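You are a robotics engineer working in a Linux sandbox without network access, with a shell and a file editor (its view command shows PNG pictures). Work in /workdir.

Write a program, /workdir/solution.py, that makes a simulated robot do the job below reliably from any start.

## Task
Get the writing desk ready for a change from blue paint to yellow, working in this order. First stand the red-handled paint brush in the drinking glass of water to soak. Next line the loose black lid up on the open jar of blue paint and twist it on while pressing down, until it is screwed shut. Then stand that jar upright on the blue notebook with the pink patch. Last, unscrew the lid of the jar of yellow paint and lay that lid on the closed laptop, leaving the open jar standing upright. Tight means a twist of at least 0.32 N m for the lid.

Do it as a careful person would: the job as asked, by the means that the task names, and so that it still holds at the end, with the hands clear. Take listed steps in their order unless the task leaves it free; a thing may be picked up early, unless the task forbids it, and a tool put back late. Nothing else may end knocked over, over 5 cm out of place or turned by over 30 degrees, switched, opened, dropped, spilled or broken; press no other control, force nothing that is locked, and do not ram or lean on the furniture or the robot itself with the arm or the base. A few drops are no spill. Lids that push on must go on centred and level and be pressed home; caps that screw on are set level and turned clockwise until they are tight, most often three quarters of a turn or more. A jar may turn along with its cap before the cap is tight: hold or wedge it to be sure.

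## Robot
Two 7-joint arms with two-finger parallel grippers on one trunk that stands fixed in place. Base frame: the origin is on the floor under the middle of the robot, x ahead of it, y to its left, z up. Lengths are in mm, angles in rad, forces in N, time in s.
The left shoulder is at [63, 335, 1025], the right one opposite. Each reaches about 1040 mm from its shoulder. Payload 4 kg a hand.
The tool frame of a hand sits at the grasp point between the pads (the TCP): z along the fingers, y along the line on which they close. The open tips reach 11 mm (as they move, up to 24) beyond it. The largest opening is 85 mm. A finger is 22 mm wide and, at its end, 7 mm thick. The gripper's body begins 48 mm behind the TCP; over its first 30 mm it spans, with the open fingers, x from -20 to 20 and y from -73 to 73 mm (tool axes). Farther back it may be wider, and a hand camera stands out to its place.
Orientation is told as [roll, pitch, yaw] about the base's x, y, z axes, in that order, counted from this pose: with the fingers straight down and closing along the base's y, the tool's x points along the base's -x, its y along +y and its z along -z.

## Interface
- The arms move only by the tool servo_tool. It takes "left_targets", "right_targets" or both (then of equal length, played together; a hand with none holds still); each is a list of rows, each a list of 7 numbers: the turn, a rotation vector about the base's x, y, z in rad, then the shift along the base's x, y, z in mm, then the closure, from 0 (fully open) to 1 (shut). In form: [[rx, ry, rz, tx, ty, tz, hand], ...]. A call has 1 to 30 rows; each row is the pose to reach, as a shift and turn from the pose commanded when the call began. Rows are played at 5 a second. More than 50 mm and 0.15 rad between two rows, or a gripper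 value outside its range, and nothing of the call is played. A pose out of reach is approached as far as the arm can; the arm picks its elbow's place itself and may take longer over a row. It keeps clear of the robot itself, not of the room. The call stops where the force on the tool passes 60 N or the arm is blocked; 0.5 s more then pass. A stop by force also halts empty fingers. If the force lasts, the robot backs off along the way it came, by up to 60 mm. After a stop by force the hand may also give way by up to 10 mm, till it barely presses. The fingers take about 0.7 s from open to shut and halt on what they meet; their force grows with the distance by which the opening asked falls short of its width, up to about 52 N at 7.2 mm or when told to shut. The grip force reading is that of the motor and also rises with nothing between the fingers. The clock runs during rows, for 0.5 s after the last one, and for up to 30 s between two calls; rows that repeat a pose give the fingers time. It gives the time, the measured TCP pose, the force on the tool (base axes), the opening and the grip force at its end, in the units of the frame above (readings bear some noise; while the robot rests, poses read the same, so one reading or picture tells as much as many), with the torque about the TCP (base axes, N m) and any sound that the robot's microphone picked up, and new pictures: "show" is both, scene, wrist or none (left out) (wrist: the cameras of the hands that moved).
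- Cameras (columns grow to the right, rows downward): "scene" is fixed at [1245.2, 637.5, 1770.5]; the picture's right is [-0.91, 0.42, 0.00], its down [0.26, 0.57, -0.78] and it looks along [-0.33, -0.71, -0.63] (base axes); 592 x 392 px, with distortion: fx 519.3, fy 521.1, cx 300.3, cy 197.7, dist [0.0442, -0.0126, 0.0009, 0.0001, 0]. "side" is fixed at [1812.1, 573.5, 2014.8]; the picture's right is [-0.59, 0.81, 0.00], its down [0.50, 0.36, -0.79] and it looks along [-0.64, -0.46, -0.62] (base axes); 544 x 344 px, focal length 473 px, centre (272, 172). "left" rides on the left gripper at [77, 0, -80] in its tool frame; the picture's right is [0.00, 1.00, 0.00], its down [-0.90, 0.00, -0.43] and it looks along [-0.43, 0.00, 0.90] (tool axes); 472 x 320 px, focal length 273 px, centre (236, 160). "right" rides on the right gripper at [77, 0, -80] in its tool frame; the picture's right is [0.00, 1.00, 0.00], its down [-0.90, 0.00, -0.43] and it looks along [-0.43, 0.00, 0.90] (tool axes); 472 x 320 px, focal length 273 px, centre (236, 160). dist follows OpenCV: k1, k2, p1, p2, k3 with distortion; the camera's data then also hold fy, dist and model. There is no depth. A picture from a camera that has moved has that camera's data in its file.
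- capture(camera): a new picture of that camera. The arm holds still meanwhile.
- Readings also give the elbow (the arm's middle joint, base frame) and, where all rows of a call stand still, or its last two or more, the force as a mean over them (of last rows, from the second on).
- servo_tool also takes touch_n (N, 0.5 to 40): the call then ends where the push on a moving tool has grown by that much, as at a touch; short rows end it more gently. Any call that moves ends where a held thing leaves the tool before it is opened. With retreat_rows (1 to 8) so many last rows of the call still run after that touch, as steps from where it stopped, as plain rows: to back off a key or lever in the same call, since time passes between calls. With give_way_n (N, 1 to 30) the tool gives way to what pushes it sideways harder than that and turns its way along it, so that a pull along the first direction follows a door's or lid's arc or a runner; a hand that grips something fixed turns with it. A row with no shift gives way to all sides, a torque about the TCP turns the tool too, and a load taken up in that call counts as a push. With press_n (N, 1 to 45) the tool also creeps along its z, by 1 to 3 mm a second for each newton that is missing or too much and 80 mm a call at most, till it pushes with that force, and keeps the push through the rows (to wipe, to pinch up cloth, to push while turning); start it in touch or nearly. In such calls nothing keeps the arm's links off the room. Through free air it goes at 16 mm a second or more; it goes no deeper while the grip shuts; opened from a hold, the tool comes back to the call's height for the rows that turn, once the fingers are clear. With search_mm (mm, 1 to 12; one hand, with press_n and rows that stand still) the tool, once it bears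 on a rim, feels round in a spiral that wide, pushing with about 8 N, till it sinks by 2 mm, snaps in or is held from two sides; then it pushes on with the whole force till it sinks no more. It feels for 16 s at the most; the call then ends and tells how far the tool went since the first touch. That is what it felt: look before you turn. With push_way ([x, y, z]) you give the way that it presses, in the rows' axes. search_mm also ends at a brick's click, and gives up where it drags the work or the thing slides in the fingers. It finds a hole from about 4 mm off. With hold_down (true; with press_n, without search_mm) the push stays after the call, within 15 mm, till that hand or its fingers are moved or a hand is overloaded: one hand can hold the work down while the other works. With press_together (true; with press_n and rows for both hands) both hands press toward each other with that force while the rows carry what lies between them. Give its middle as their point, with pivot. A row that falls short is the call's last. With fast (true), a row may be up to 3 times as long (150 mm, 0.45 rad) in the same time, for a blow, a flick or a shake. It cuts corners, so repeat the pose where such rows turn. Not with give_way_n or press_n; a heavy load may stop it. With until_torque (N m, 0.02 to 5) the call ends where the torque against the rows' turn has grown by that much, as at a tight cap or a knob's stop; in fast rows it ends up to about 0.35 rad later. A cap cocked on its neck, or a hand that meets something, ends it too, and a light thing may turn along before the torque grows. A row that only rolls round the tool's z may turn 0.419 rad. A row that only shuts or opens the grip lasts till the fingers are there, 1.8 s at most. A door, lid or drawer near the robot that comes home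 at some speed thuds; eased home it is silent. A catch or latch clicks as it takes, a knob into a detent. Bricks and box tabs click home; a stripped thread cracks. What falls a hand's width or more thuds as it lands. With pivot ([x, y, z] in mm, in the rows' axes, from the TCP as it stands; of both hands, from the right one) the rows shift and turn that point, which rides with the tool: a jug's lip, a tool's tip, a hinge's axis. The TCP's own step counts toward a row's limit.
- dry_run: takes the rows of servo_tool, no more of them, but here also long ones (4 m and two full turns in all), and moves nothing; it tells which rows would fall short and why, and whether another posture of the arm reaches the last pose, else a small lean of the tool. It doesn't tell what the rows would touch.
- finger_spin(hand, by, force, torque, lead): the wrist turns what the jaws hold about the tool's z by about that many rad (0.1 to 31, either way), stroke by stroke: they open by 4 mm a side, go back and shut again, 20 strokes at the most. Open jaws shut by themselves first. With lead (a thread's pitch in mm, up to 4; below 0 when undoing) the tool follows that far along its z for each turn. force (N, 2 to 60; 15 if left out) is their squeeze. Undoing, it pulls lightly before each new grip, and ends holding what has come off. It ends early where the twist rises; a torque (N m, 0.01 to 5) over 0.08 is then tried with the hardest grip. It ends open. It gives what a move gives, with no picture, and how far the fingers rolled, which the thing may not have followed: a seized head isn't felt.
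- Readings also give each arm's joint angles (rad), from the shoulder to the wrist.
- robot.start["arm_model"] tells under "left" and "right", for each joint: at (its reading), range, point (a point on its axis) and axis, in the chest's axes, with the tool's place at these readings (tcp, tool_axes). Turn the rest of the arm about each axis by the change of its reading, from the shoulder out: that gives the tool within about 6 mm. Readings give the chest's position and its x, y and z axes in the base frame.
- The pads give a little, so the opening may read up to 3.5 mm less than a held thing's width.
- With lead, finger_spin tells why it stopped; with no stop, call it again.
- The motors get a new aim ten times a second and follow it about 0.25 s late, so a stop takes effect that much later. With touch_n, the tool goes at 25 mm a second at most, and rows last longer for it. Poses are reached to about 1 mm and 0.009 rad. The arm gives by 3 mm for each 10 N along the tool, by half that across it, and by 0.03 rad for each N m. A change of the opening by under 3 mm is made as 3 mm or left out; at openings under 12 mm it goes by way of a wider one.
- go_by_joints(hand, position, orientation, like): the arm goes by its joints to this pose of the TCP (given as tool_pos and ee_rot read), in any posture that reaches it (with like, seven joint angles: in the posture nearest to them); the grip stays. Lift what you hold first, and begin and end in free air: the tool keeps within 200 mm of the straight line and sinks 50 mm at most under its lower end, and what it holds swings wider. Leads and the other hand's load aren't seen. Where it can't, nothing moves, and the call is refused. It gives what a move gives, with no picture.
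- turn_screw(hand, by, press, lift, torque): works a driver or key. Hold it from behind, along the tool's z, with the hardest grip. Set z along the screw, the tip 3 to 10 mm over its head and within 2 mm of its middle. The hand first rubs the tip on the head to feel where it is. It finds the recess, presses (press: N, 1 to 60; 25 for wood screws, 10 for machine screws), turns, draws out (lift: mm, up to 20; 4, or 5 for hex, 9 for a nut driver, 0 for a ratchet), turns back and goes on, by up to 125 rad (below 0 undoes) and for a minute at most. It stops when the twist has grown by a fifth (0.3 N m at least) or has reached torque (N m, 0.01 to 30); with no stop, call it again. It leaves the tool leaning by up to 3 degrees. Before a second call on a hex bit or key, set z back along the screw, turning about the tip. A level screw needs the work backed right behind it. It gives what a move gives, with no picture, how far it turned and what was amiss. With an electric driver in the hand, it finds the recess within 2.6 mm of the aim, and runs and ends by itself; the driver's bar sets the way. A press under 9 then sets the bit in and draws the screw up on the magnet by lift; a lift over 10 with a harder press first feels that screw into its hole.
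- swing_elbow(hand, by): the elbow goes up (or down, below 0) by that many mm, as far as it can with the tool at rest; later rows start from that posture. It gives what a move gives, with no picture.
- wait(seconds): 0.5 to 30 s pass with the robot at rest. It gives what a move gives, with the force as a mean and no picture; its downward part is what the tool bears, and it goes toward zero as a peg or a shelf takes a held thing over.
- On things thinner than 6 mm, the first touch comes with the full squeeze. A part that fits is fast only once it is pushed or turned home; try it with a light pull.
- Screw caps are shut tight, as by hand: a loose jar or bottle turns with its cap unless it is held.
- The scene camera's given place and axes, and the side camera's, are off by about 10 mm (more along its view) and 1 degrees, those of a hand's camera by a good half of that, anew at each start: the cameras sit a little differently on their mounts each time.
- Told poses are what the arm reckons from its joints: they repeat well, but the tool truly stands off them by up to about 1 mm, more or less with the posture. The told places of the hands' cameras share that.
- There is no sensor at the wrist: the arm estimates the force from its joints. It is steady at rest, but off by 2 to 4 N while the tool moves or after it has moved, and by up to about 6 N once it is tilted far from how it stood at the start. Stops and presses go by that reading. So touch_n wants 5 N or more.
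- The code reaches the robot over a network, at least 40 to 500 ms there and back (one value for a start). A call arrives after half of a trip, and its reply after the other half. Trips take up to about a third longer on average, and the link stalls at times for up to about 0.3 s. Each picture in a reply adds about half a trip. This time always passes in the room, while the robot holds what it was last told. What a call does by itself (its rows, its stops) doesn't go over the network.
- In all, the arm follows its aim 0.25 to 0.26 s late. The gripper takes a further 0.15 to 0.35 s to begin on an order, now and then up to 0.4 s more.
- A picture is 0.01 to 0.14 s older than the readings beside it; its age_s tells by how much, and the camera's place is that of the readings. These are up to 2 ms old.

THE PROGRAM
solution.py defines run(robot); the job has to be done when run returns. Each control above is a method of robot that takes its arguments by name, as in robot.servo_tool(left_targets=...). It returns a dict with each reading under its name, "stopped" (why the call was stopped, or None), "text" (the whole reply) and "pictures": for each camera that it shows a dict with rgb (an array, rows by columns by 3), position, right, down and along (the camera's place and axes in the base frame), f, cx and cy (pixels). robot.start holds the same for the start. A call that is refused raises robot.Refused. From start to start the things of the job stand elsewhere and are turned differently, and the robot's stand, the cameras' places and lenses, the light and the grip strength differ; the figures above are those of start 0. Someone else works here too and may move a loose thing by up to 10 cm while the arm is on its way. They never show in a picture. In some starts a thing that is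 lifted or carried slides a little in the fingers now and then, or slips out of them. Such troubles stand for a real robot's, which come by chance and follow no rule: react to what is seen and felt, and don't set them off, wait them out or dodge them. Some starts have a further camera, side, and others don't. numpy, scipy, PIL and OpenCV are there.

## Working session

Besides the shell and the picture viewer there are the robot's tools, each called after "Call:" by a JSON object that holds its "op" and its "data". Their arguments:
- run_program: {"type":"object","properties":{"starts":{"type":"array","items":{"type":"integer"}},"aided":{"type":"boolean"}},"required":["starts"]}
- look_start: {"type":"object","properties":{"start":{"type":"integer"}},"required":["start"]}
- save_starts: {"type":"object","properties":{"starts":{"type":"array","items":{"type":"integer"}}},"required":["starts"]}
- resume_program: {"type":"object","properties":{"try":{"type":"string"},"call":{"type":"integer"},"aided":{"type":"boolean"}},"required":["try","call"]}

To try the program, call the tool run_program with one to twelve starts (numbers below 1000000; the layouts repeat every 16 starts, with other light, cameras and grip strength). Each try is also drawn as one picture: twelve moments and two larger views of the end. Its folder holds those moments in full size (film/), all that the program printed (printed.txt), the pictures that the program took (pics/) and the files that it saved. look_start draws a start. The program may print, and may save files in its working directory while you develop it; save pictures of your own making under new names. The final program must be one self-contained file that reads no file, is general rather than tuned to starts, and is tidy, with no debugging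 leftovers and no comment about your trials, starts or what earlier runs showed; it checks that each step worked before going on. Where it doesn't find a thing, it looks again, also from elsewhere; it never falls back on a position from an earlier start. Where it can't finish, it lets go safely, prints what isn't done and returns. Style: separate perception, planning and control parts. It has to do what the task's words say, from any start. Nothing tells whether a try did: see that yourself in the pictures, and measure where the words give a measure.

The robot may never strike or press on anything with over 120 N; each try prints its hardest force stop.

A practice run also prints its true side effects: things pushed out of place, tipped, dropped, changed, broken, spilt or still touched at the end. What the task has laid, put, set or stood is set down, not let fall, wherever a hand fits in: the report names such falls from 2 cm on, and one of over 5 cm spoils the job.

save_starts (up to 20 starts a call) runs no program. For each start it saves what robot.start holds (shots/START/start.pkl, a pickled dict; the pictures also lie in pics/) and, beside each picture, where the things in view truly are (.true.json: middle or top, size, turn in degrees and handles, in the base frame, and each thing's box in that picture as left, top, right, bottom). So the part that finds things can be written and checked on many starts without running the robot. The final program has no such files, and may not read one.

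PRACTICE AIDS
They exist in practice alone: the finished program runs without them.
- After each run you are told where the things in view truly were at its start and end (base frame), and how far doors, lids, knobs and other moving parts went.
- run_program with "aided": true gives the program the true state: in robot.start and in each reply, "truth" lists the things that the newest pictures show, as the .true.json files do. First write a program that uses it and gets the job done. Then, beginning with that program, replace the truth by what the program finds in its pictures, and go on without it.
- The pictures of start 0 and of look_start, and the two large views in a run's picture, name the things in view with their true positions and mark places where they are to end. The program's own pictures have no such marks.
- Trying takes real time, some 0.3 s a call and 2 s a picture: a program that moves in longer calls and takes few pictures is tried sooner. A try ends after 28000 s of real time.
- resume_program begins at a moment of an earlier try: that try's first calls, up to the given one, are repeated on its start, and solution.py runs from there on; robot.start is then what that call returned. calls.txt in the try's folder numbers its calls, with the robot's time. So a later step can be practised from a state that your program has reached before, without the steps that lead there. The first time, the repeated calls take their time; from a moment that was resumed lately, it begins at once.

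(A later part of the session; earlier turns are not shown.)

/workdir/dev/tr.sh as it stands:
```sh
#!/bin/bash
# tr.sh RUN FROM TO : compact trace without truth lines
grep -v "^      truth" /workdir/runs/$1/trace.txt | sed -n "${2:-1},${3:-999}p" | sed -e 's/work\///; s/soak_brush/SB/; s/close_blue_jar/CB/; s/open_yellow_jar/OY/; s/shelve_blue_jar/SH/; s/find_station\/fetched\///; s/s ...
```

```bash
cd /workdir/dev && ./tr.sh 032_start3073 | grep -v survey/ | grep -B14 -A8 PRINT | cut -c1-200
```

```text
   > calibrate [-2.7 2.8 1.5 -7.2 -13.0 4.8] 1.6s
   > calibrate [2.0 -2.6 9.2 -3.3 5.9 0.8] 1.6s
   > find_things {'yellow_jar'} glass [821.2 -357.0 761.0] blue_jar [871.5 -443.9 761.0] yellow_jar [786.5 -237.2 761.0] lid [616.3 -391.9 761.0] brush [468.2 -533.0 776.2][0.71 -0.70 0.00] nb [540.8 
   > plan_carry blue_jar neck_grip h-30 t20 lift12 to [681.2 -333.8 856.4] 1.5s
30 58.4 SB/carry/take/open_to R 2  [830.5 -232.4 1081.8] h15.0 t51.7 w66.5 F [-0 -0 -2] Tz [0.00] oTz [-0.02] 
31 61.0 SB/carry/take/travel/move R 9  [842.9 -427.3 928.7] h-30.0 t20.1 w66.5 F [-0 -1 -1] Tz [-0.06] oTz [-0.08] 
32 SB/carry/take/look_again/look right
   > find_again blue_jar [871.8 -443.2 761.0] 0.0s
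33 65.4 SB/carry/take/approach/move R 19 {'touch_n': 12} [868.8 -442.4 843.9] h-29.9 t20.1 w66.5 F [-2 -2 -0] Tz [0.08] oTz [-0.02] 
34 67.3 SB/carry/take/grasp/open_to R 2  [868.8 -442.3 844.3] h-30.0 t20.1 w44.9 g50 F [-2 -2 0] Tz [0.10] oTz [-0.02] 
35 68.4 SB/carry/take/move R 2  [869.9 -442.1 855.7] h-30.0 t20.1 w44.9 F [-1 -0 -3] Tz [-0.12] oTz [-0.02] 
36 69.8 SB/carry/bring R 4  [859.2 -462.0 856.7] h-30.0 t19.7 w44.9 F [-1 -1 -3] Tz [-0.10] oTz [-0.18] 
37 71.4 SB/carry/bring R 4  [849.8 -483.1 857.2] h-30.0 t20.2 w34.1 F [-2 -1 -1] Tz [-0.15] oTz [-0.20] @ 4: the held thing left the tool; the commanded pose is now the
38 73.4 SB/carry/touch_down/creep R 7 {'touch_n': 6} [850.4 -483.2 847.6] h-30.0 t20.2 w0.0 F [-1 -1 0] Tz [-0.03] oTz [-0.19] 
PRINT While trying to stand the brush in the glass: the right hand lost what it held.
39 74.7 let_go/release/open_to R 2  [850.3 -483.1 848.1] h-30.0 t20.2 w19.9 F [-0 -0 1] Tz [-0.05] oTz [-0.20] 
40 77.0 let_go/release/move R 8  [822.3 -466.9 931.4] h-30.0 t20.2 w19.9 F [-1 -0 -1] Tz [-0.10] oTz [-0.21] 
   > find_things {'yellow_jar'} glass [821.2 -357.0 761.0] blue_jar [851.7 -485.9 761.0] yellow_jar [786.2 -237.4 761.0] lid [616.0 -391.9 761.0] brush [468.1 -532.4 776.2][0.71 -0.71 0.00] nb [540.7 
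   > plan_carry blue_jar jar_grip h-40 t20 lift12 to [683.4 -337.4 810.0] 2.7s
56 108.4 SB/carry/take/open_to R 2  [838.6 -229.3 1080.7] h15.1 t52.3 w78.0 F [0 -0 -2] Tz [-0.03] oTz [0.08] 
57 111.4 SB/carry/take/travel/move R 12  [828.3 -466.8 883.5] h-40.1 t20.0 w78.0 F [-0 0 -0] Tz [-0.27] oTz [0.08] 
58 SB/carry/take/look_again/look right
   > find_again blue_jar [852.7 -485.1 761.0] 0.0s
--
185 372.1 SH/carry/take/open_to R 2  [838.5 -228.3 1080.6] h14.8 t51.8 w78.5 F [0 -2 -0] Tz [0.06] oTz [0.13] 
186 375.3 SH/carry/take/travel/move R 13  [683.1 -338.2 888.1] h-49.9 t0.2 w78.5 F [-2 0 0] Tz [-0.09] oTz [0.06] 
187 SH/carry/take/look_again/look right
   > find_again blue_jar [684.1 -338.7 761.0] 0.0s
188 379.8 SH/carry/take/approach/move R 19 {'touch_n': 12} [684.2 -339.5 797.0] h-49.8 t-0.4 w78.5 F [-2 -0 1] Tz [-0.06] oTz [0.06] 
189 381.9 SH/carry/take/grasp/open_to R 2  [684.2 -339.4 797.6] h-49.9 t-0.4 w59.3 g51 F [-1 -0 0] Tz [-0.01] oTz [0.07] 
190 382.8 SH/carry/take/move R 2  [684.6 -338.1 810.1] h-49.9 t0.1 w59.3 F [-1 -1 -2] Tz [-0.05] oTz [0.03] 
191 384.0 SH/carry/bring R 4  [678.2 -343.6 833.4] h-50.3 t0.3 w49.9 F [-1 2 0] Tz [-0.20] oTz [0.05] @ 4: the held thing left the tool; the commanded pose is now the
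192 385.6 SH/carry/touch_down/creep R 22 {'touch_n': 6} [678.5 -343.7 833.6] h-50.3 t0.3 w49.9 F [-3 -0 1] Tz [-0.10] oTz [0.07] @ 5: TOUCH
193 386.4 SH/carry/touch_down/creep R 1  [678.6 -343.7 833.5] h-50.3 t0.3 w49.9 F [-1 0 2] Tz [-0.16] oTz [0.08] 
194 387.1 SH/carry/touch_down/creep R 1  [678.7 -343.6 833.4] h-50.3 t0.3 w49.9 F [-1 -0 2] Tz [-0.14] oTz [0.06] 
195 388.1 SH/carry/touch_down/creep R 2  [678.3 -343.6 833.6] h-50.3 t0.3 w49.9 F [-1 0 1] Tz [-0.10] oTz [0.06] 
196 389.6 SH/carry/release/open_to R 2  [678.2 -343.6 832.9] h-50.3 t0.3 w78.7 F [-2 0 1] Tz [-0.12] oTz [0.06] 
197 391.8 SH/carry/release/move R 8  [678.0 -343.3 923.3] h-50.3 t0.2 w78.7 F [-2 -1 0] Tz [-0.10] oTz [0.04] 
PRINT While trying to stand the blue jar on the notebook: the blue jar has slipped.
198 392.7 let_go/release/open_to R 2  [677.8 -343.3 923.4] h-50.3 t0.2 w78.7 F [-2 -2 1] Tz [-0.08] oTz [0.06] 
199 394.9 let_go/release/move R 8  [677.5 -342.9 1013.0] h-50.3 t0.3 w78.7 F [-1 -0 -0] Tz [-0.08] oTz [0.07] 
   > find_things {'blue_jar', 'yellow_jar'} glass [821.3 -356.8 761.0] blue_jar [676.7 -340.5 761.0] yellow_jar [786.2 -237.4 761.0] lid None brush [847.5 -373.5 877.9][0.39 -0.21 0.90] nb [540.7 -542
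   > plan_carry blue_jar jar_grip h-45 t0 lift35 to [548.0 -508.8 833.0] 4.2s
215 424.1 SH/carry/take/open_to R 2  [837.8 -228.2 1081.3] h15.3 t51.8 w78.5 F [1 -1 -1] Tz [-0.08] oTz [-0.06] 
216 427.1 SH/carry/take/travel/move R 12  [677.3 -340.0 889.0] h-45.4 t0.2 w78.5 F [-3 1 1] Tz [0.07] oTz [0.03] 
217 SH/carry/take/look_again/look right
   > find_again blue_jar [677.5 -340.6 761.0] 0.0s
--
298 565.9 OY/lay_lid/carry/bring R 4  [920.1 -90.9 827.0] h4.9 t35.9 w50.4 F [-1 -2 -1] Tz [0.09] oTz [0.65] 
299 566.8 OY/lay_lid/carry/bring R 1  [919.6 -79.1 829.0] h4.9 t36.2 w50.4 F [-0 0 -0] Tz [-0.15] oTz [0.65] 
300 570.4 OY/lay_lid/carry/touch_down/creep R 15 {'touch_n': 6} [919.9 -79.3 807.1] h4.8 t36.2 w50.4 F [-2 -0 -0] Tz [-0.15] oTz [0.66] 
301 571.3 OY/lay_lid/carry/touch_down/creep R 1  [919.9 -79.4 806.6] h4.8 t36.2 w50.4 F [-1 -0 -0] Tz [-0.14] oTz [0.67] 
302 572.1 OY/lay_lid/carry/touch_down/creep R 1  [920.0 -79.0 805.3] h4.8 t36.2 w50.4 F [-0 -1 -1] Tz [-0.04] oTz [0.68] 
303 572.8 OY/lay_lid/carry/touch_down/creep R 1  [919.9 -79.1 804.9] h4.8 t36.2 w50.4 F [-0 -1 -1] Tz [-0.05] oTz [0.66] 
304 573.6 OY/lay_lid/carry/touch_down/creep R 1  [919.5 -79.3 803.9] h4.8 t36.2 w50.4 F [-0 -1 -1] Tz [0.02] oTz [0.65] 
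305 574.3 OY/lay_lid/carry/touch_down/creep R 1  [919.5 -79.5 802.6] h4.8 t36.2 w50.4 F [-0 -1 -0] Tz [0.03] oTz [0.66] 
306 575.1 OY/lay_lid/carry/touch_down/creep R 1  [919.9 -79.4 801.6] h4.8 t36.2 w50.4 F [-1 -1 0] Tz [0.03] oTz [0.67] 
307 575.8 OY/lay_lid/carry/touch_down/creep R 1  [919.9 -79.4 801.6] h4.8 t36.2 w50.4 F [-1 -1 0] Tz [0.03] oTz [0.67] 
308 576.8 OY/lay_lid/carry/touch_down/creep R 2  [919.5 -79.3 802.1] h4.8 t36.2 w50.4 F [-0 -1 -0] Tz [0.00] oTz [0.67] 
309 578.1 OY/lay_lid/carry/release/open_to R 2  [919.5 -79.3 802.2] h4.8 t36.2 w66.0 F [-0 -1 -0] Tz [0.00] oTz [0.66] 
310 580.3 OY/lay_lid/carry/release/move R 8  [866.9 -84.6 874.5] h4.9 t36.2 w66.0 F [0 -1 -1] Tz [0.03] oTz [0.65] 
   > find_things {'blue_jar'} glass [821.3 -356.8 761.0] blue_jar [547.0 -506.8 772.0] yellow_jar [787.6 -240.5 761.0] lid [925.6 -85.8 778.0] brush [847.5 -373.5 877.9][0.39 -0.21 0.90] nb [540.5 -54
PRINT All steps are done.
```

View /workdir/runs/032_start3195/film.png

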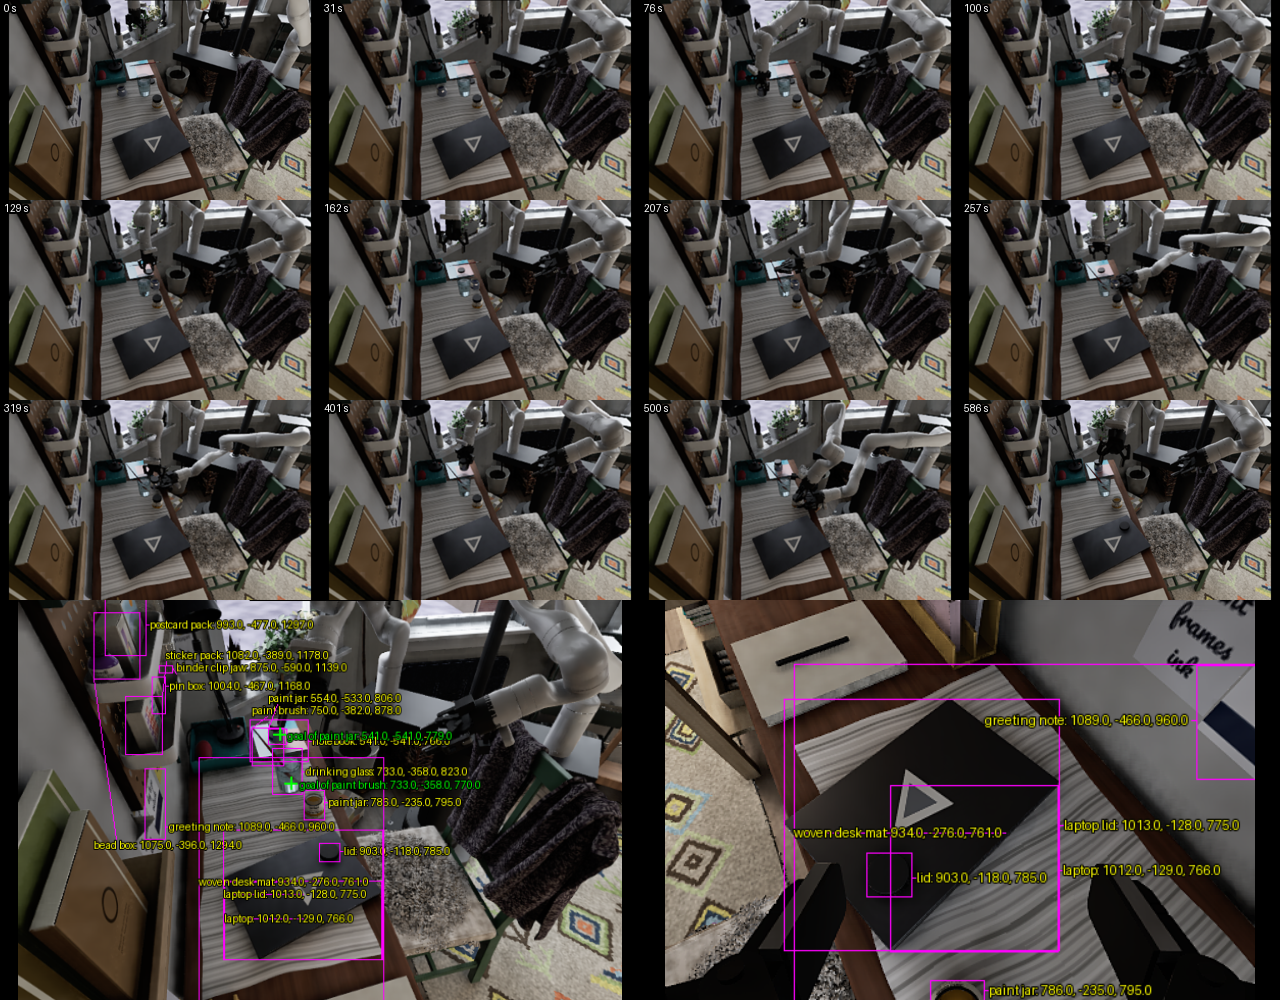

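```bash
cd /workdir/dev && ./tr.sh 032_start3195 | grep -v survey/ | grep -v "bring" | cut -c1-190 | sed -n 1,150p | grep -v "creep R 1 " | grep -v regrip_lid
```

```text
1 2.0 get_ready/move R 7  [520.2 -354.6 1029.9] h-180.0 t0.0 w85.0 F [1 1 -0] Tz [0.01] oTz [0.01] 
2 get_ready/look right
3 5.6 get_ready/move R 11  [519.5 -355.1 1029.7] h-105.0 t0.1 w85.0 F [1 1 -0] Tz [0.01] oTz [0.00] 
4 8.5 get_ready/move R 11  [520.8 -355.1 1030.1] h-30.1 t-0.1 w85.0 F [0 1 1] Tz [-0.05] oTz [0.00] 
5 19.9 get_ready/jump L 0  [666.4 14.2 1030.0] h113.1 t-55.2 w85.0 F [-0 -2 4] Tz [0.16] oTz [-0.22] 
6 20.7 get_ready/jump/move L 1  [666.7 14.4 1029.9] h112.6 t-54.7 w85.0 F [-0 -2 1] Tz [0.19] oTz [-0.21] 
7 22.3 get_ready/move L 4  [603.1 -49.0 1060.2] h137.7 t-45.0 w85.0 F [-0 -2 1] Tz [0.19] oTz [0.00] 
8 get_ready/look left
9 24.0 get_ready/move L 4  [666.7 13.7 1100.3] h117.6 t-35.2 w85.0 F [1 -2 2] Tz [-0.14] oTz [0.05] 
10 get_ready/look left
11 25.6 get_ready/move L 4  [716.3 63.6 1050.5] h102.9 t-50.0 w85.0 F [1 -2 2] Tz [-0.13] oTz [-0.02] 
12 get_ready/look left
13 27.1 get_ready/move L 3  [666.6 15.1 1029.0] h113.2 t-55.0 w85.0 F [2 -0 2] Tz [0.03] oTz [-0.16] 
14 get_ready/look left
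   > calibrate [1.4 5.5 -0.9 1.7 -4.6 13.1] 1.4s
   > calibrate [0.3 2.3 -2.4 10.4 -8.4 -2.0] 2.1s
   > find_things {'yellow_jar'} glass [732.3 -357.5 761.0] blue_jar [810.2 -472.8 761.0] yellow_jar [786.4 -234.1 761.0] lid [616.3 -388.5 761.0] brush [469.3 -530.9 776.2][0.73 -0.68 0.00] 
   > plan_carry blue_jar jar_grip h-20 t12 lift41 to [651.8 -334.3 810.0] 10.7s
30 69.1 SB/carry/take/open_to R 2  [841.6 -222.4 1080.9] h14.8 t52.0 w78.4 F [1 2 -0] Tz [0.21] oTz [0.14] 
31 71.8 SB/carry/take/travel/move R 10  [792.5 -465.2 885.8] h-20.2 t12.0 w78.4 F [1 1 1] Tz [0.05] oTz [0.13] 
32 SB/carry/take/look_again/look right
   > find_again blue_jar [811.3 -474.2 761.0] 0.0s
33 76.5 SB/carry/take/approach/move R 19 {'touch_n': 12} [811.9 -475.7 797.6] h-19.7 t12.1 w78.0 F [0 0 0] Tz [0.03] oTz [0.15] 
34 77.4 SB/carry/take/approach/move R 1 {'touch_n': 12} [810.9 -473.9 798.7] h-20.3 t11.8 w78.4 F [0 0 0] Tz [-0.07] oTz [0.15] 
35 79.8 SB/carry/take/grasp/open_to R 2  [810.8 -474.2 798.8] h-20.3 t11.7 w57.7 g60 F [0 0 0] Tz [-0.06] oTz [0.14] 
36 80.8 SB/carry/take/move R 1  [811.1 -473.7 809.2] h-19.7 t12.1 w57.7 F [-1 1 -0] Tz [0.11] oTz [0.05] 
51 102.9 SB/carry/touch_down/creep R 6 {'touch_n': 6} [652.0 -334.5 803.3] h-5.0 t11.9 w57.7 F [1 1 2] Tz [0.08] oTz [-0.05] 
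54 105.6 SB/carry/touch_down/creep R 2  [652.5 -334.6 803.3] h-5.0 t11.8 w57.7 F [0 1 5] Tz [-0.03] oTz [-0.07] 
55 108.0 SB/carry/release/open_to R 2  [651.9 -334.9 803.3] h-5.0 t11.8 w78.0 F [-0 1 0] Tz [-0.04] oTz [-0.06] 
56 110.2 SB/carry/release/move R 8  [633.8 -333.4 889.4] h-5.0 t11.9 w78.0 F [1 1 1] Tz [0.16] oTz [-0.05] 
   > plan_carry lid lid_grip h60 t8 lift35 to [556.4 -508.1 820.5] 3.0s
57 114.6 SB/find_station/carry/take/open_to R 2  [633.7 -333.2 888.9] h-5.0 t11.8 w65.9 F [1 1 0] Tz [0.15] oTz [-0.06] 
58 117.3 SB/find_station/carry/take/travel/move R 10  [609.6 -399.3 874.7] h60.3 t7.9 w65.9 F [-0 1 0] Tz [0.03] oTz [-0.13] 
59 SB/find_station/carry/take/look_again/look right
   > find_again lid [617.6 -388.5 761.0] 0.0s
60 122.1 SB/find_station/carry/take/approach/move R 20 {'touch_n': 12} [616.7 -389.8 785.4] h59.6 t7.9 w65.9 F [-1 2 1] Tz [0.00] oTz [-0.11] 
61 123.8 SB/find_station/carry/take/grasp/open_to R 2  [616.8 -389.2 785.9] h59.7 t8.3 w50.3 g60 F [-1 2 2] Tz [0.10] oTz [-0.11] 
62 124.6 SB/find_station/carry/take/move R 1  [617.1 -389.7 797.5] h60.2 t7.8 w50.3 F [-0 2 -0] Tz [-0.11] oTz [-0.11] 
69 136.2 SB/find_station/carry/touch_down/creep R 14 {'touch_n': 6} [556.9 -508.1 799.6] h60.2 t8.0 w50.3 F [1 1 2] Tz [0.13] oTz [-0.08] 
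74 140.5 SB/find_station/carry/touch_down/creep R 2  [556.8 -508.3 797.1] h60.2 t8.0 w50.3 F [1 0 2] Tz [0.04] oTz [-0.08] 
75 142.0 SB/find_station/carry/release/open_to R 2  [556.5 -508.2 797.9] h60.2 t8.0 w65.9 F [1 0 1] Tz [0.12] oTz [-0.07] 
76 144.2 SB/find_station/carry/release/move R 8  [550.3 -518.9 887.0] h60.2 t8.0 w65.9 F [1 2 -1] Tz [-0.16] oTz [-0.08] 
   > find_things {'yellow_jar'} glass [732.1 -357.3 761.0] blue_jar [651.6 -334.0 761.0] yellow_jar [786.6 -234.1 761.0] lid [557.9 -507.3 772.0] brush [456.7 -519.5 776.2][0.73 -0.68 0.00] 
92 173.8 SB/take_brush/open_to R 2  [840.0 -225.8 1080.7] h15.2 t52.2 w36.3 F [-1 1 -1] Tz [-0.09] oTz [0.06] 
93 178.2 SB/take_brush/travel/move R 15  [497.7 -556.8 888.0] h-43.1 t-0.1 w36.3 F [1 1 1] Tz [-0.03] oTz [0.19] 
94 SB/take_brush/look right
   > find_brush_again [467.2 -530.9 776.2][0.71 -0.71 0.00] 0.1s
95 183.9 SB/take_brush/approach/move R 20 {'touch_n': 12} [505.1 -570.6 797.2] h-45.1 t-0.1 w36.3 F [0 0 2] Tz [0.05] oTz [0.09] 
96 185.8 SB/take_brush/grasp/open_to R 2  [505.0 -570.7 797.2] h-45.2 t-0.1 w9.0 g61 F [0 0 2] Tz [0.04] oTz [0.07] 
97 187.2 SB/take_brush/move R 3  [506.2 -570.5 823.5] h-45.2 t-0.1 w9.0 F [-1 1 -0] Tz [-0.12] oTz [0.08] 
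98 194.2 SB/stand_brush/travel/move R 30  [680.3 -431.8 1096.2] h-21.4 t75.3 w9.0 F [2 0 0] Tz [0.06] oTz [0.06] 
99 197.1 SB/stand_brush/travel/move R 11  [751.3 -362.1 1087.3] h-15.0 t75.1 w9.0 F [0 1 1] Tz [0.21] oTz [0.18] 
100 SB/stand_brush/watch_glass/look left
   > glass_change 0.000 0.1s
   > find_held_brush [-174.8 0.0 19.8][1.00 0.00 -0.01] expected [-175.0 -0.0 21.5] 0.8s
101 200.1 SB/stand_brush/move R 6  [744.8 -376.3 1087.1] h-55.2 t74.2 w9.0 F [1 0 1] Tz [0.23] oTz [0.19] 
102 206.6 SB/stand_brush R 29 {'touch_n': 7} [745.6 -376.3 946.9] h-55.0 t74.3 w9.0 F [0 -0 2] Tz [0.32] oTz [0.17] 
103 SB/stand_brush/watch_glass/look left
   > glass_change 0.078 0.0s
104 208.4 SB/stand_brush/release/open_to R 2  [745.5 -376.2 946.6] h-55.0 t74.2 w36.3 F [0 -0 2] Tz [0.31] oTz [0.15] 
105 210.7 SB/stand_brush/release/move R 8  [695.3 -304.8 971.7] h-54.9 t74.2 w35.9 F [2 -0 1] Tz [0.03] oTz [0.16] 
   > find_things {'yellow_jar'} glass [733.1 -358.1 761.0] blue_jar [651.6 -334.2 761.0] yellow_jar [786.4 -234.4 761.0] lid [557.6 -507.5 772.0] brush [750.1 -383.8 877.6][0.27 -0.35 0.90] 
121 237.5 CB/hold_jar/open_to L 2  [667.2 14.7 1029.1] h113.0 t-54.9 w78.4 F [-1 -2 0] Tz [0.07] oTz [0.11] 
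122 243.3 CB/hold_jar/travel/move L 13  [570.0 -280.0 795.0] h147.2 t-84.8 w78.4 F [-0 -3 2] Tz [0.22] oTz [0.25] 
123 244.9 CB/hold_jar/open_to R 2  [840.3 -226.3 1080.5] h15.1 t51.8 w66.3 F [1 1 -0] Tz [0.25] oTz [0.21] 
124 247.4 CB/hold_jar/travel/move R 9  [650.9 -334.3 932.7] h-15.0 t-0.1 w66.3 F [2 0 1] Tz [-0.06] oTz [0.35] 
125 CB/hold_jar/look_again/look right
   > find_again blue_jar [651.5 -335.1 761.0] 0.0s
126 250.8 CB/hold_jar/move L 9  [644.0 -330.9 788.9] h146.9 t-85.4 w78.4 F [-1 -1 -0] Tz [0.06] oTz [-0.16] 
127 252.9 CB/hold_jar/grasp/open_to L 2  [644.0 -331.0 789.1] h146.8 t-85.4 w57.7 g60 F [-1 -1 -0] Tz [0.06] oTz [-0.16] 
128 CB/hold_jar/look_again/look right
   > find_again blue_jar [651.5 -334.8 761.0] 0.0s
129 254.2 CB/take/open_to R 2  [651.2 -334.1 932.4] h-14.9 t-0.1 w66.3 F [2 1 1] Tz [-0.16] oTz [0.06] 
130 257.0 CB/take/travel/move R 7  [558.7 -506.8 885.7] h30.1 t0.3 w66.3 F [1 1 0] Tz [0.05] oTz [0.12] 
131 CB/take/look_again/look right
   > find_again lid [558.6 -508.1 772.0] 0.0s
132 262.5 CB/take/approach/move R 19 {'touch_n': 12} [557.6 -509.1 794.2] h29.6 t-0.2 w66.3 F [-1 1 1] Tz [-0.07] oTz [0.11] 
133 263.3 CB/take/approach/move R 1 {'touch_n': 12} [559.1 -508.4 796.0] h30.1 t-0.2 w66.3 F [-1 -0 0] Tz [-0.16] oTz [0.10] 
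134 265.4 CB/take/grasp/open_to R 2  [558.8 -508.0 795.8] h30.1 t-0.2 w50.3 g60 F [-0 0 0] Tz [-0.03] oTz [0.18] 
135 266.3 CB/take/move R 1  [558.1 -507.3 807.1] h30.2 t0.3 w50.3 F [0 1 -0] Tz [-0.15] oTz [0.32] 
136 271.6 CB/travel/move R 23  [651.7 -335.8 871.3] h19.9 t0.1 w50.3 F [-0 2 0] Tz [-0.02] oTz [0.17] 
137 272.4 CB/seat_lid/move R 1  [651.3 -334.8 861.1] h19.9 t0.1 w50.3 F [-1 2 2] Tz [-0.10] oTz [0.32] 
138 275.1 CB/seat_lid/touch_down/creep R 9 {'touch_n': 6} [652.4 -334.8 853.0] h19.9 t0.4 w50.3 F [-1 1 2] Tz [0.01] oTz [0.00] @ 9: TOUCH
141 277.8 CB/seat_lid/touch_down/creep R 2  [652.1 -334.6 852.8] h19.9 t0.0 w50.3 F [0 1 4] Tz [0.13] oTz [0.23] 
142 282.4 CB/seat_lid R 2 {'press_n': 10, 'search_mm': 6} [654.0 -334.2 845.4] h19.8 t-0.9 w50.3 F [0 1 4] Tz [0.10] oTz [0.25] @ 2: it sank and bears again, or is held from two sides; the c
143 286.2 CB/screw_on/twist R 16 {'press_n': 10, 'push_way': [-0.0, -0.0, -1.0], 'until_torque': 0.45} [653.6 -337.0 844.3] h-49.9 t-0.6 w50.3 F [-2 -2 16] Tz [0.04] oTz [-0.01] 
148 299.1 CB/screw_on/twist R 16 {'press_n': 10, 'push_way': [-0.0, -0.0, -1.0], 'until_torque': 0.45} [652.4 -334.9 842.7] h-49.7 t0.4 w50.7 F [-1 0 18] Tz [0.18] oTz [0.47] 
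153 313.5 CB/screw_on/twist R 16 {'press_n': 10, 'push_way': [-0.0, -0.0, -1.0], 'until_torque': 0.45} [652.7 -334.7 841.2] h-50.1 t0.1 w50.3 F [-3 1 17] Tz [0.03] oTz [0.31] 
158 324.2 CB/screw_on/twist R 16 {'press_n': 10, 'push_way': [-0.0, -0.0, -1.0], 'until_torque': 0.45} [652.7 -334.5 842.7] h-27.6 t0.5 w50.3 F [3 0 1] Tz [-0.32] oTz [0.43] @ 12: TORQUE
163 336.0 CB/screw_on/twist R 24 {'press_n': 10, 'push_way': [-0.0, -0.0, -1.0], 'until_torque': 0.7} [652.2 -335.4 843.3] h9.6 t0.3 w49.9 F [1 2 1] Tz [-0.03] oTz [0.16] @ 9: TORQUE
164 337.6 CB/release/open_to R 2  [652.3 -335.3 843.5] h9.6 t0.3 w65.5 F [2 2 -0] Tz [-0.02] oTz [0.15] 
165 339.9 CB/release/move R 8  [652.2 -335.5 933.6] h9.7 t0.3 w65.5 F [0 1 0] Tz [-0.04] oTz [0.23] 
166 341.3 CB/free_jar/open_to L 2  [646.7 -331.6 786.8] h145.3 t-85.1 w78.0 F [-1 -3 1] Tz [0.23] oTz [-0.04] 
167 343.6 CB/free_jar/move L 8  [572.9 -281.3 794.6] h145.3 t-85.4 w78.0 F [-0 -2 1] Tz [0.16] oTz [-0.04] 
   > find_things {'yellow_jar', 'blue_jar'} glass [733.0 -357.4 761.0] blue_jar [653.7 -334.6 761.0] yellow_jar [786.4 -233.9 761.0] lid None brush [750.0 -383.2 877.6][0.27 -0.35 0.90] nb [
   > plan_carry blue_jar jar_grip h-10 t20 lift35 to [554.7 -532.6 833.0] 5.2s
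186 379.6 SH/carry/take/open_to R 2  [839.0 -225.3 1080.2] h15.4 t51.8 w78.4 F [1 2 -1] Tz [0.05] oTz [0.21] 
187 382.1 SH/carry/take/travel/move R 9  [623.4 -329.8 882.6] h-10.4 t20.0 w78.4 F [0 0 0] Tz [0.17] oTz [0.27] 
188 SH/carry/take/look_again/look right
   > find_again blue_jar [653.3 -336.1 761.0] 0.0s
189 386.8 SH/carry/take/approach/move R 19 {'touch_n': 12} [653.5 -335.4 797.8] h-9.8 t20.0 w78.4 F [-1 1 1] Tz [-0.01] oTz [0.25] 
190 388.4 SH/carry/take/grasp/open_to R 2  [653.5 -335.6 798.2] h-9.8 t20.0 w58.9 g60 F [-0 1 1] Tz [0.03] oTz [0.25] 
191 389.2 SH/carry/take/move R 1  [652.8 -335.6 809.2] h-10.0 t19.9 w58.9 F [0 2 -2] Tz [0.02] oTz [0.27] 
201 406.8 SH/carry/touch_down/creep R 14 {'touch_n': 6} [555.0 -533.0 812.6] h-10.0 t19.9 w58.9 F [1 -0 -1] Tz [-0.04] oTz [0.21] 
206 411.1 SH/carry/touch_down/creep R 2  [554.9 -532.9 809.7] h-9.9 t19.9 w58.9 F [0 -0 -1] Tz [-0.04] oTz [0.22] 
207 412.6 SH/carry/release/open_to R 2  [554.9 -533.1 809.8] h-10.0 t19.9 w78.0 F [-0 -0 -0] Tz [-0.10] oTz [0.23] 
208 414.8 SH/carry/release/move R 8  [524.5 -527.1 894.9] h-10.0 t20.1 w78.0 F [1 1 0] Tz [-0.06] oTz [0.21] 
   > find_things {'yellow_jar', 'blue_jar'} glass [732.7 -357.9 761.0] blue_jar [555.8 -531.6 772.0] yellow_jar [786.4 -234.1 761.0] lid None brush [750.1 -384.4 878.7][0.28 -0.32 0.91] nb [
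224 438.3 OY/hold_jar/open_to L 2  [663.4 7.7 1029.5] h112.7 t-54.9 w78.0 F [0 -1 1] Tz [-0.06] oTz [0.16] 
225 441.7 OY/hold_jar/travel/move L 13  [717.9 -164.3 795.5] h135.1 t-85.2 w78.0 F [-0 -3 2] Tz [0.11] oTz [0.19] 
226 443.3 OY/hold_jar/open_to R 2  [839.4 -226.9 1080.3] h14.8 t51.7 w65.9 F [-1 1 -1] Tz [0.20] oTz [0.07] 
227 446.3 OY/hold_jar/travel/move R 8  [744.7 -207.1 921.8] h-32.3 t30.1 w65.9 F [-0 0 -0] Tz [0.04] oTz [0.03] 
228 OY/hold_jar/look_again/look right
   > find_again yellow_jar [785.6 -234.4 761.0] 0.0s
229 449.2 OY/hold_jar/move L 9  [779.5 -228.4 787.8] h135.1 t-85.2 w78.0 F [-2 -2 2] Tz [0.23] oTz [0.03] 
230 450.8 OY/hold_jar/grasp/open_to L 2  [779.2 -229.3 788.4] h135.1 t-85.2 w59.7 g60 F [-0 -2 2] Tz [0.04] oTz [0.04] 
231 OY/hold_jar/look_again/look right
   > find_again yellow_jar [785.3 -234.8 761.0] 0.0s
232 452.7 OY/unscrew/travel/move R 5  [764.5 -190.6 922.7] h-65.3 t29.9 w65.9 F [-0 0 2] Tz [-0.03] oTz [0.10] 
233 457.9 OY/unscrew/approach/move R 19 {'touch_n': 12} [784.0 -230.8 844.8] h-64.7 t30.0 w65.9 F [0 1 1] Tz [-0.25] oTz [0.17] 
234 460.1 OY/unscrew/grasp/open_to R 2  [783.7 -230.4 845.2] h-64.8 t30.0 w50.3 g60 F [-0 1 1] Tz [-0.08] oTz [0.21] 
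235 462.4 OY/unscrew/creep R 13 {'touch_n': 8} [784.4 -230.8 851.4] h-64.8 t30.3 w50.3 F [-1 0 -2] Tz [-0.01] oTz [0.24] @ 9: TOUCH
```

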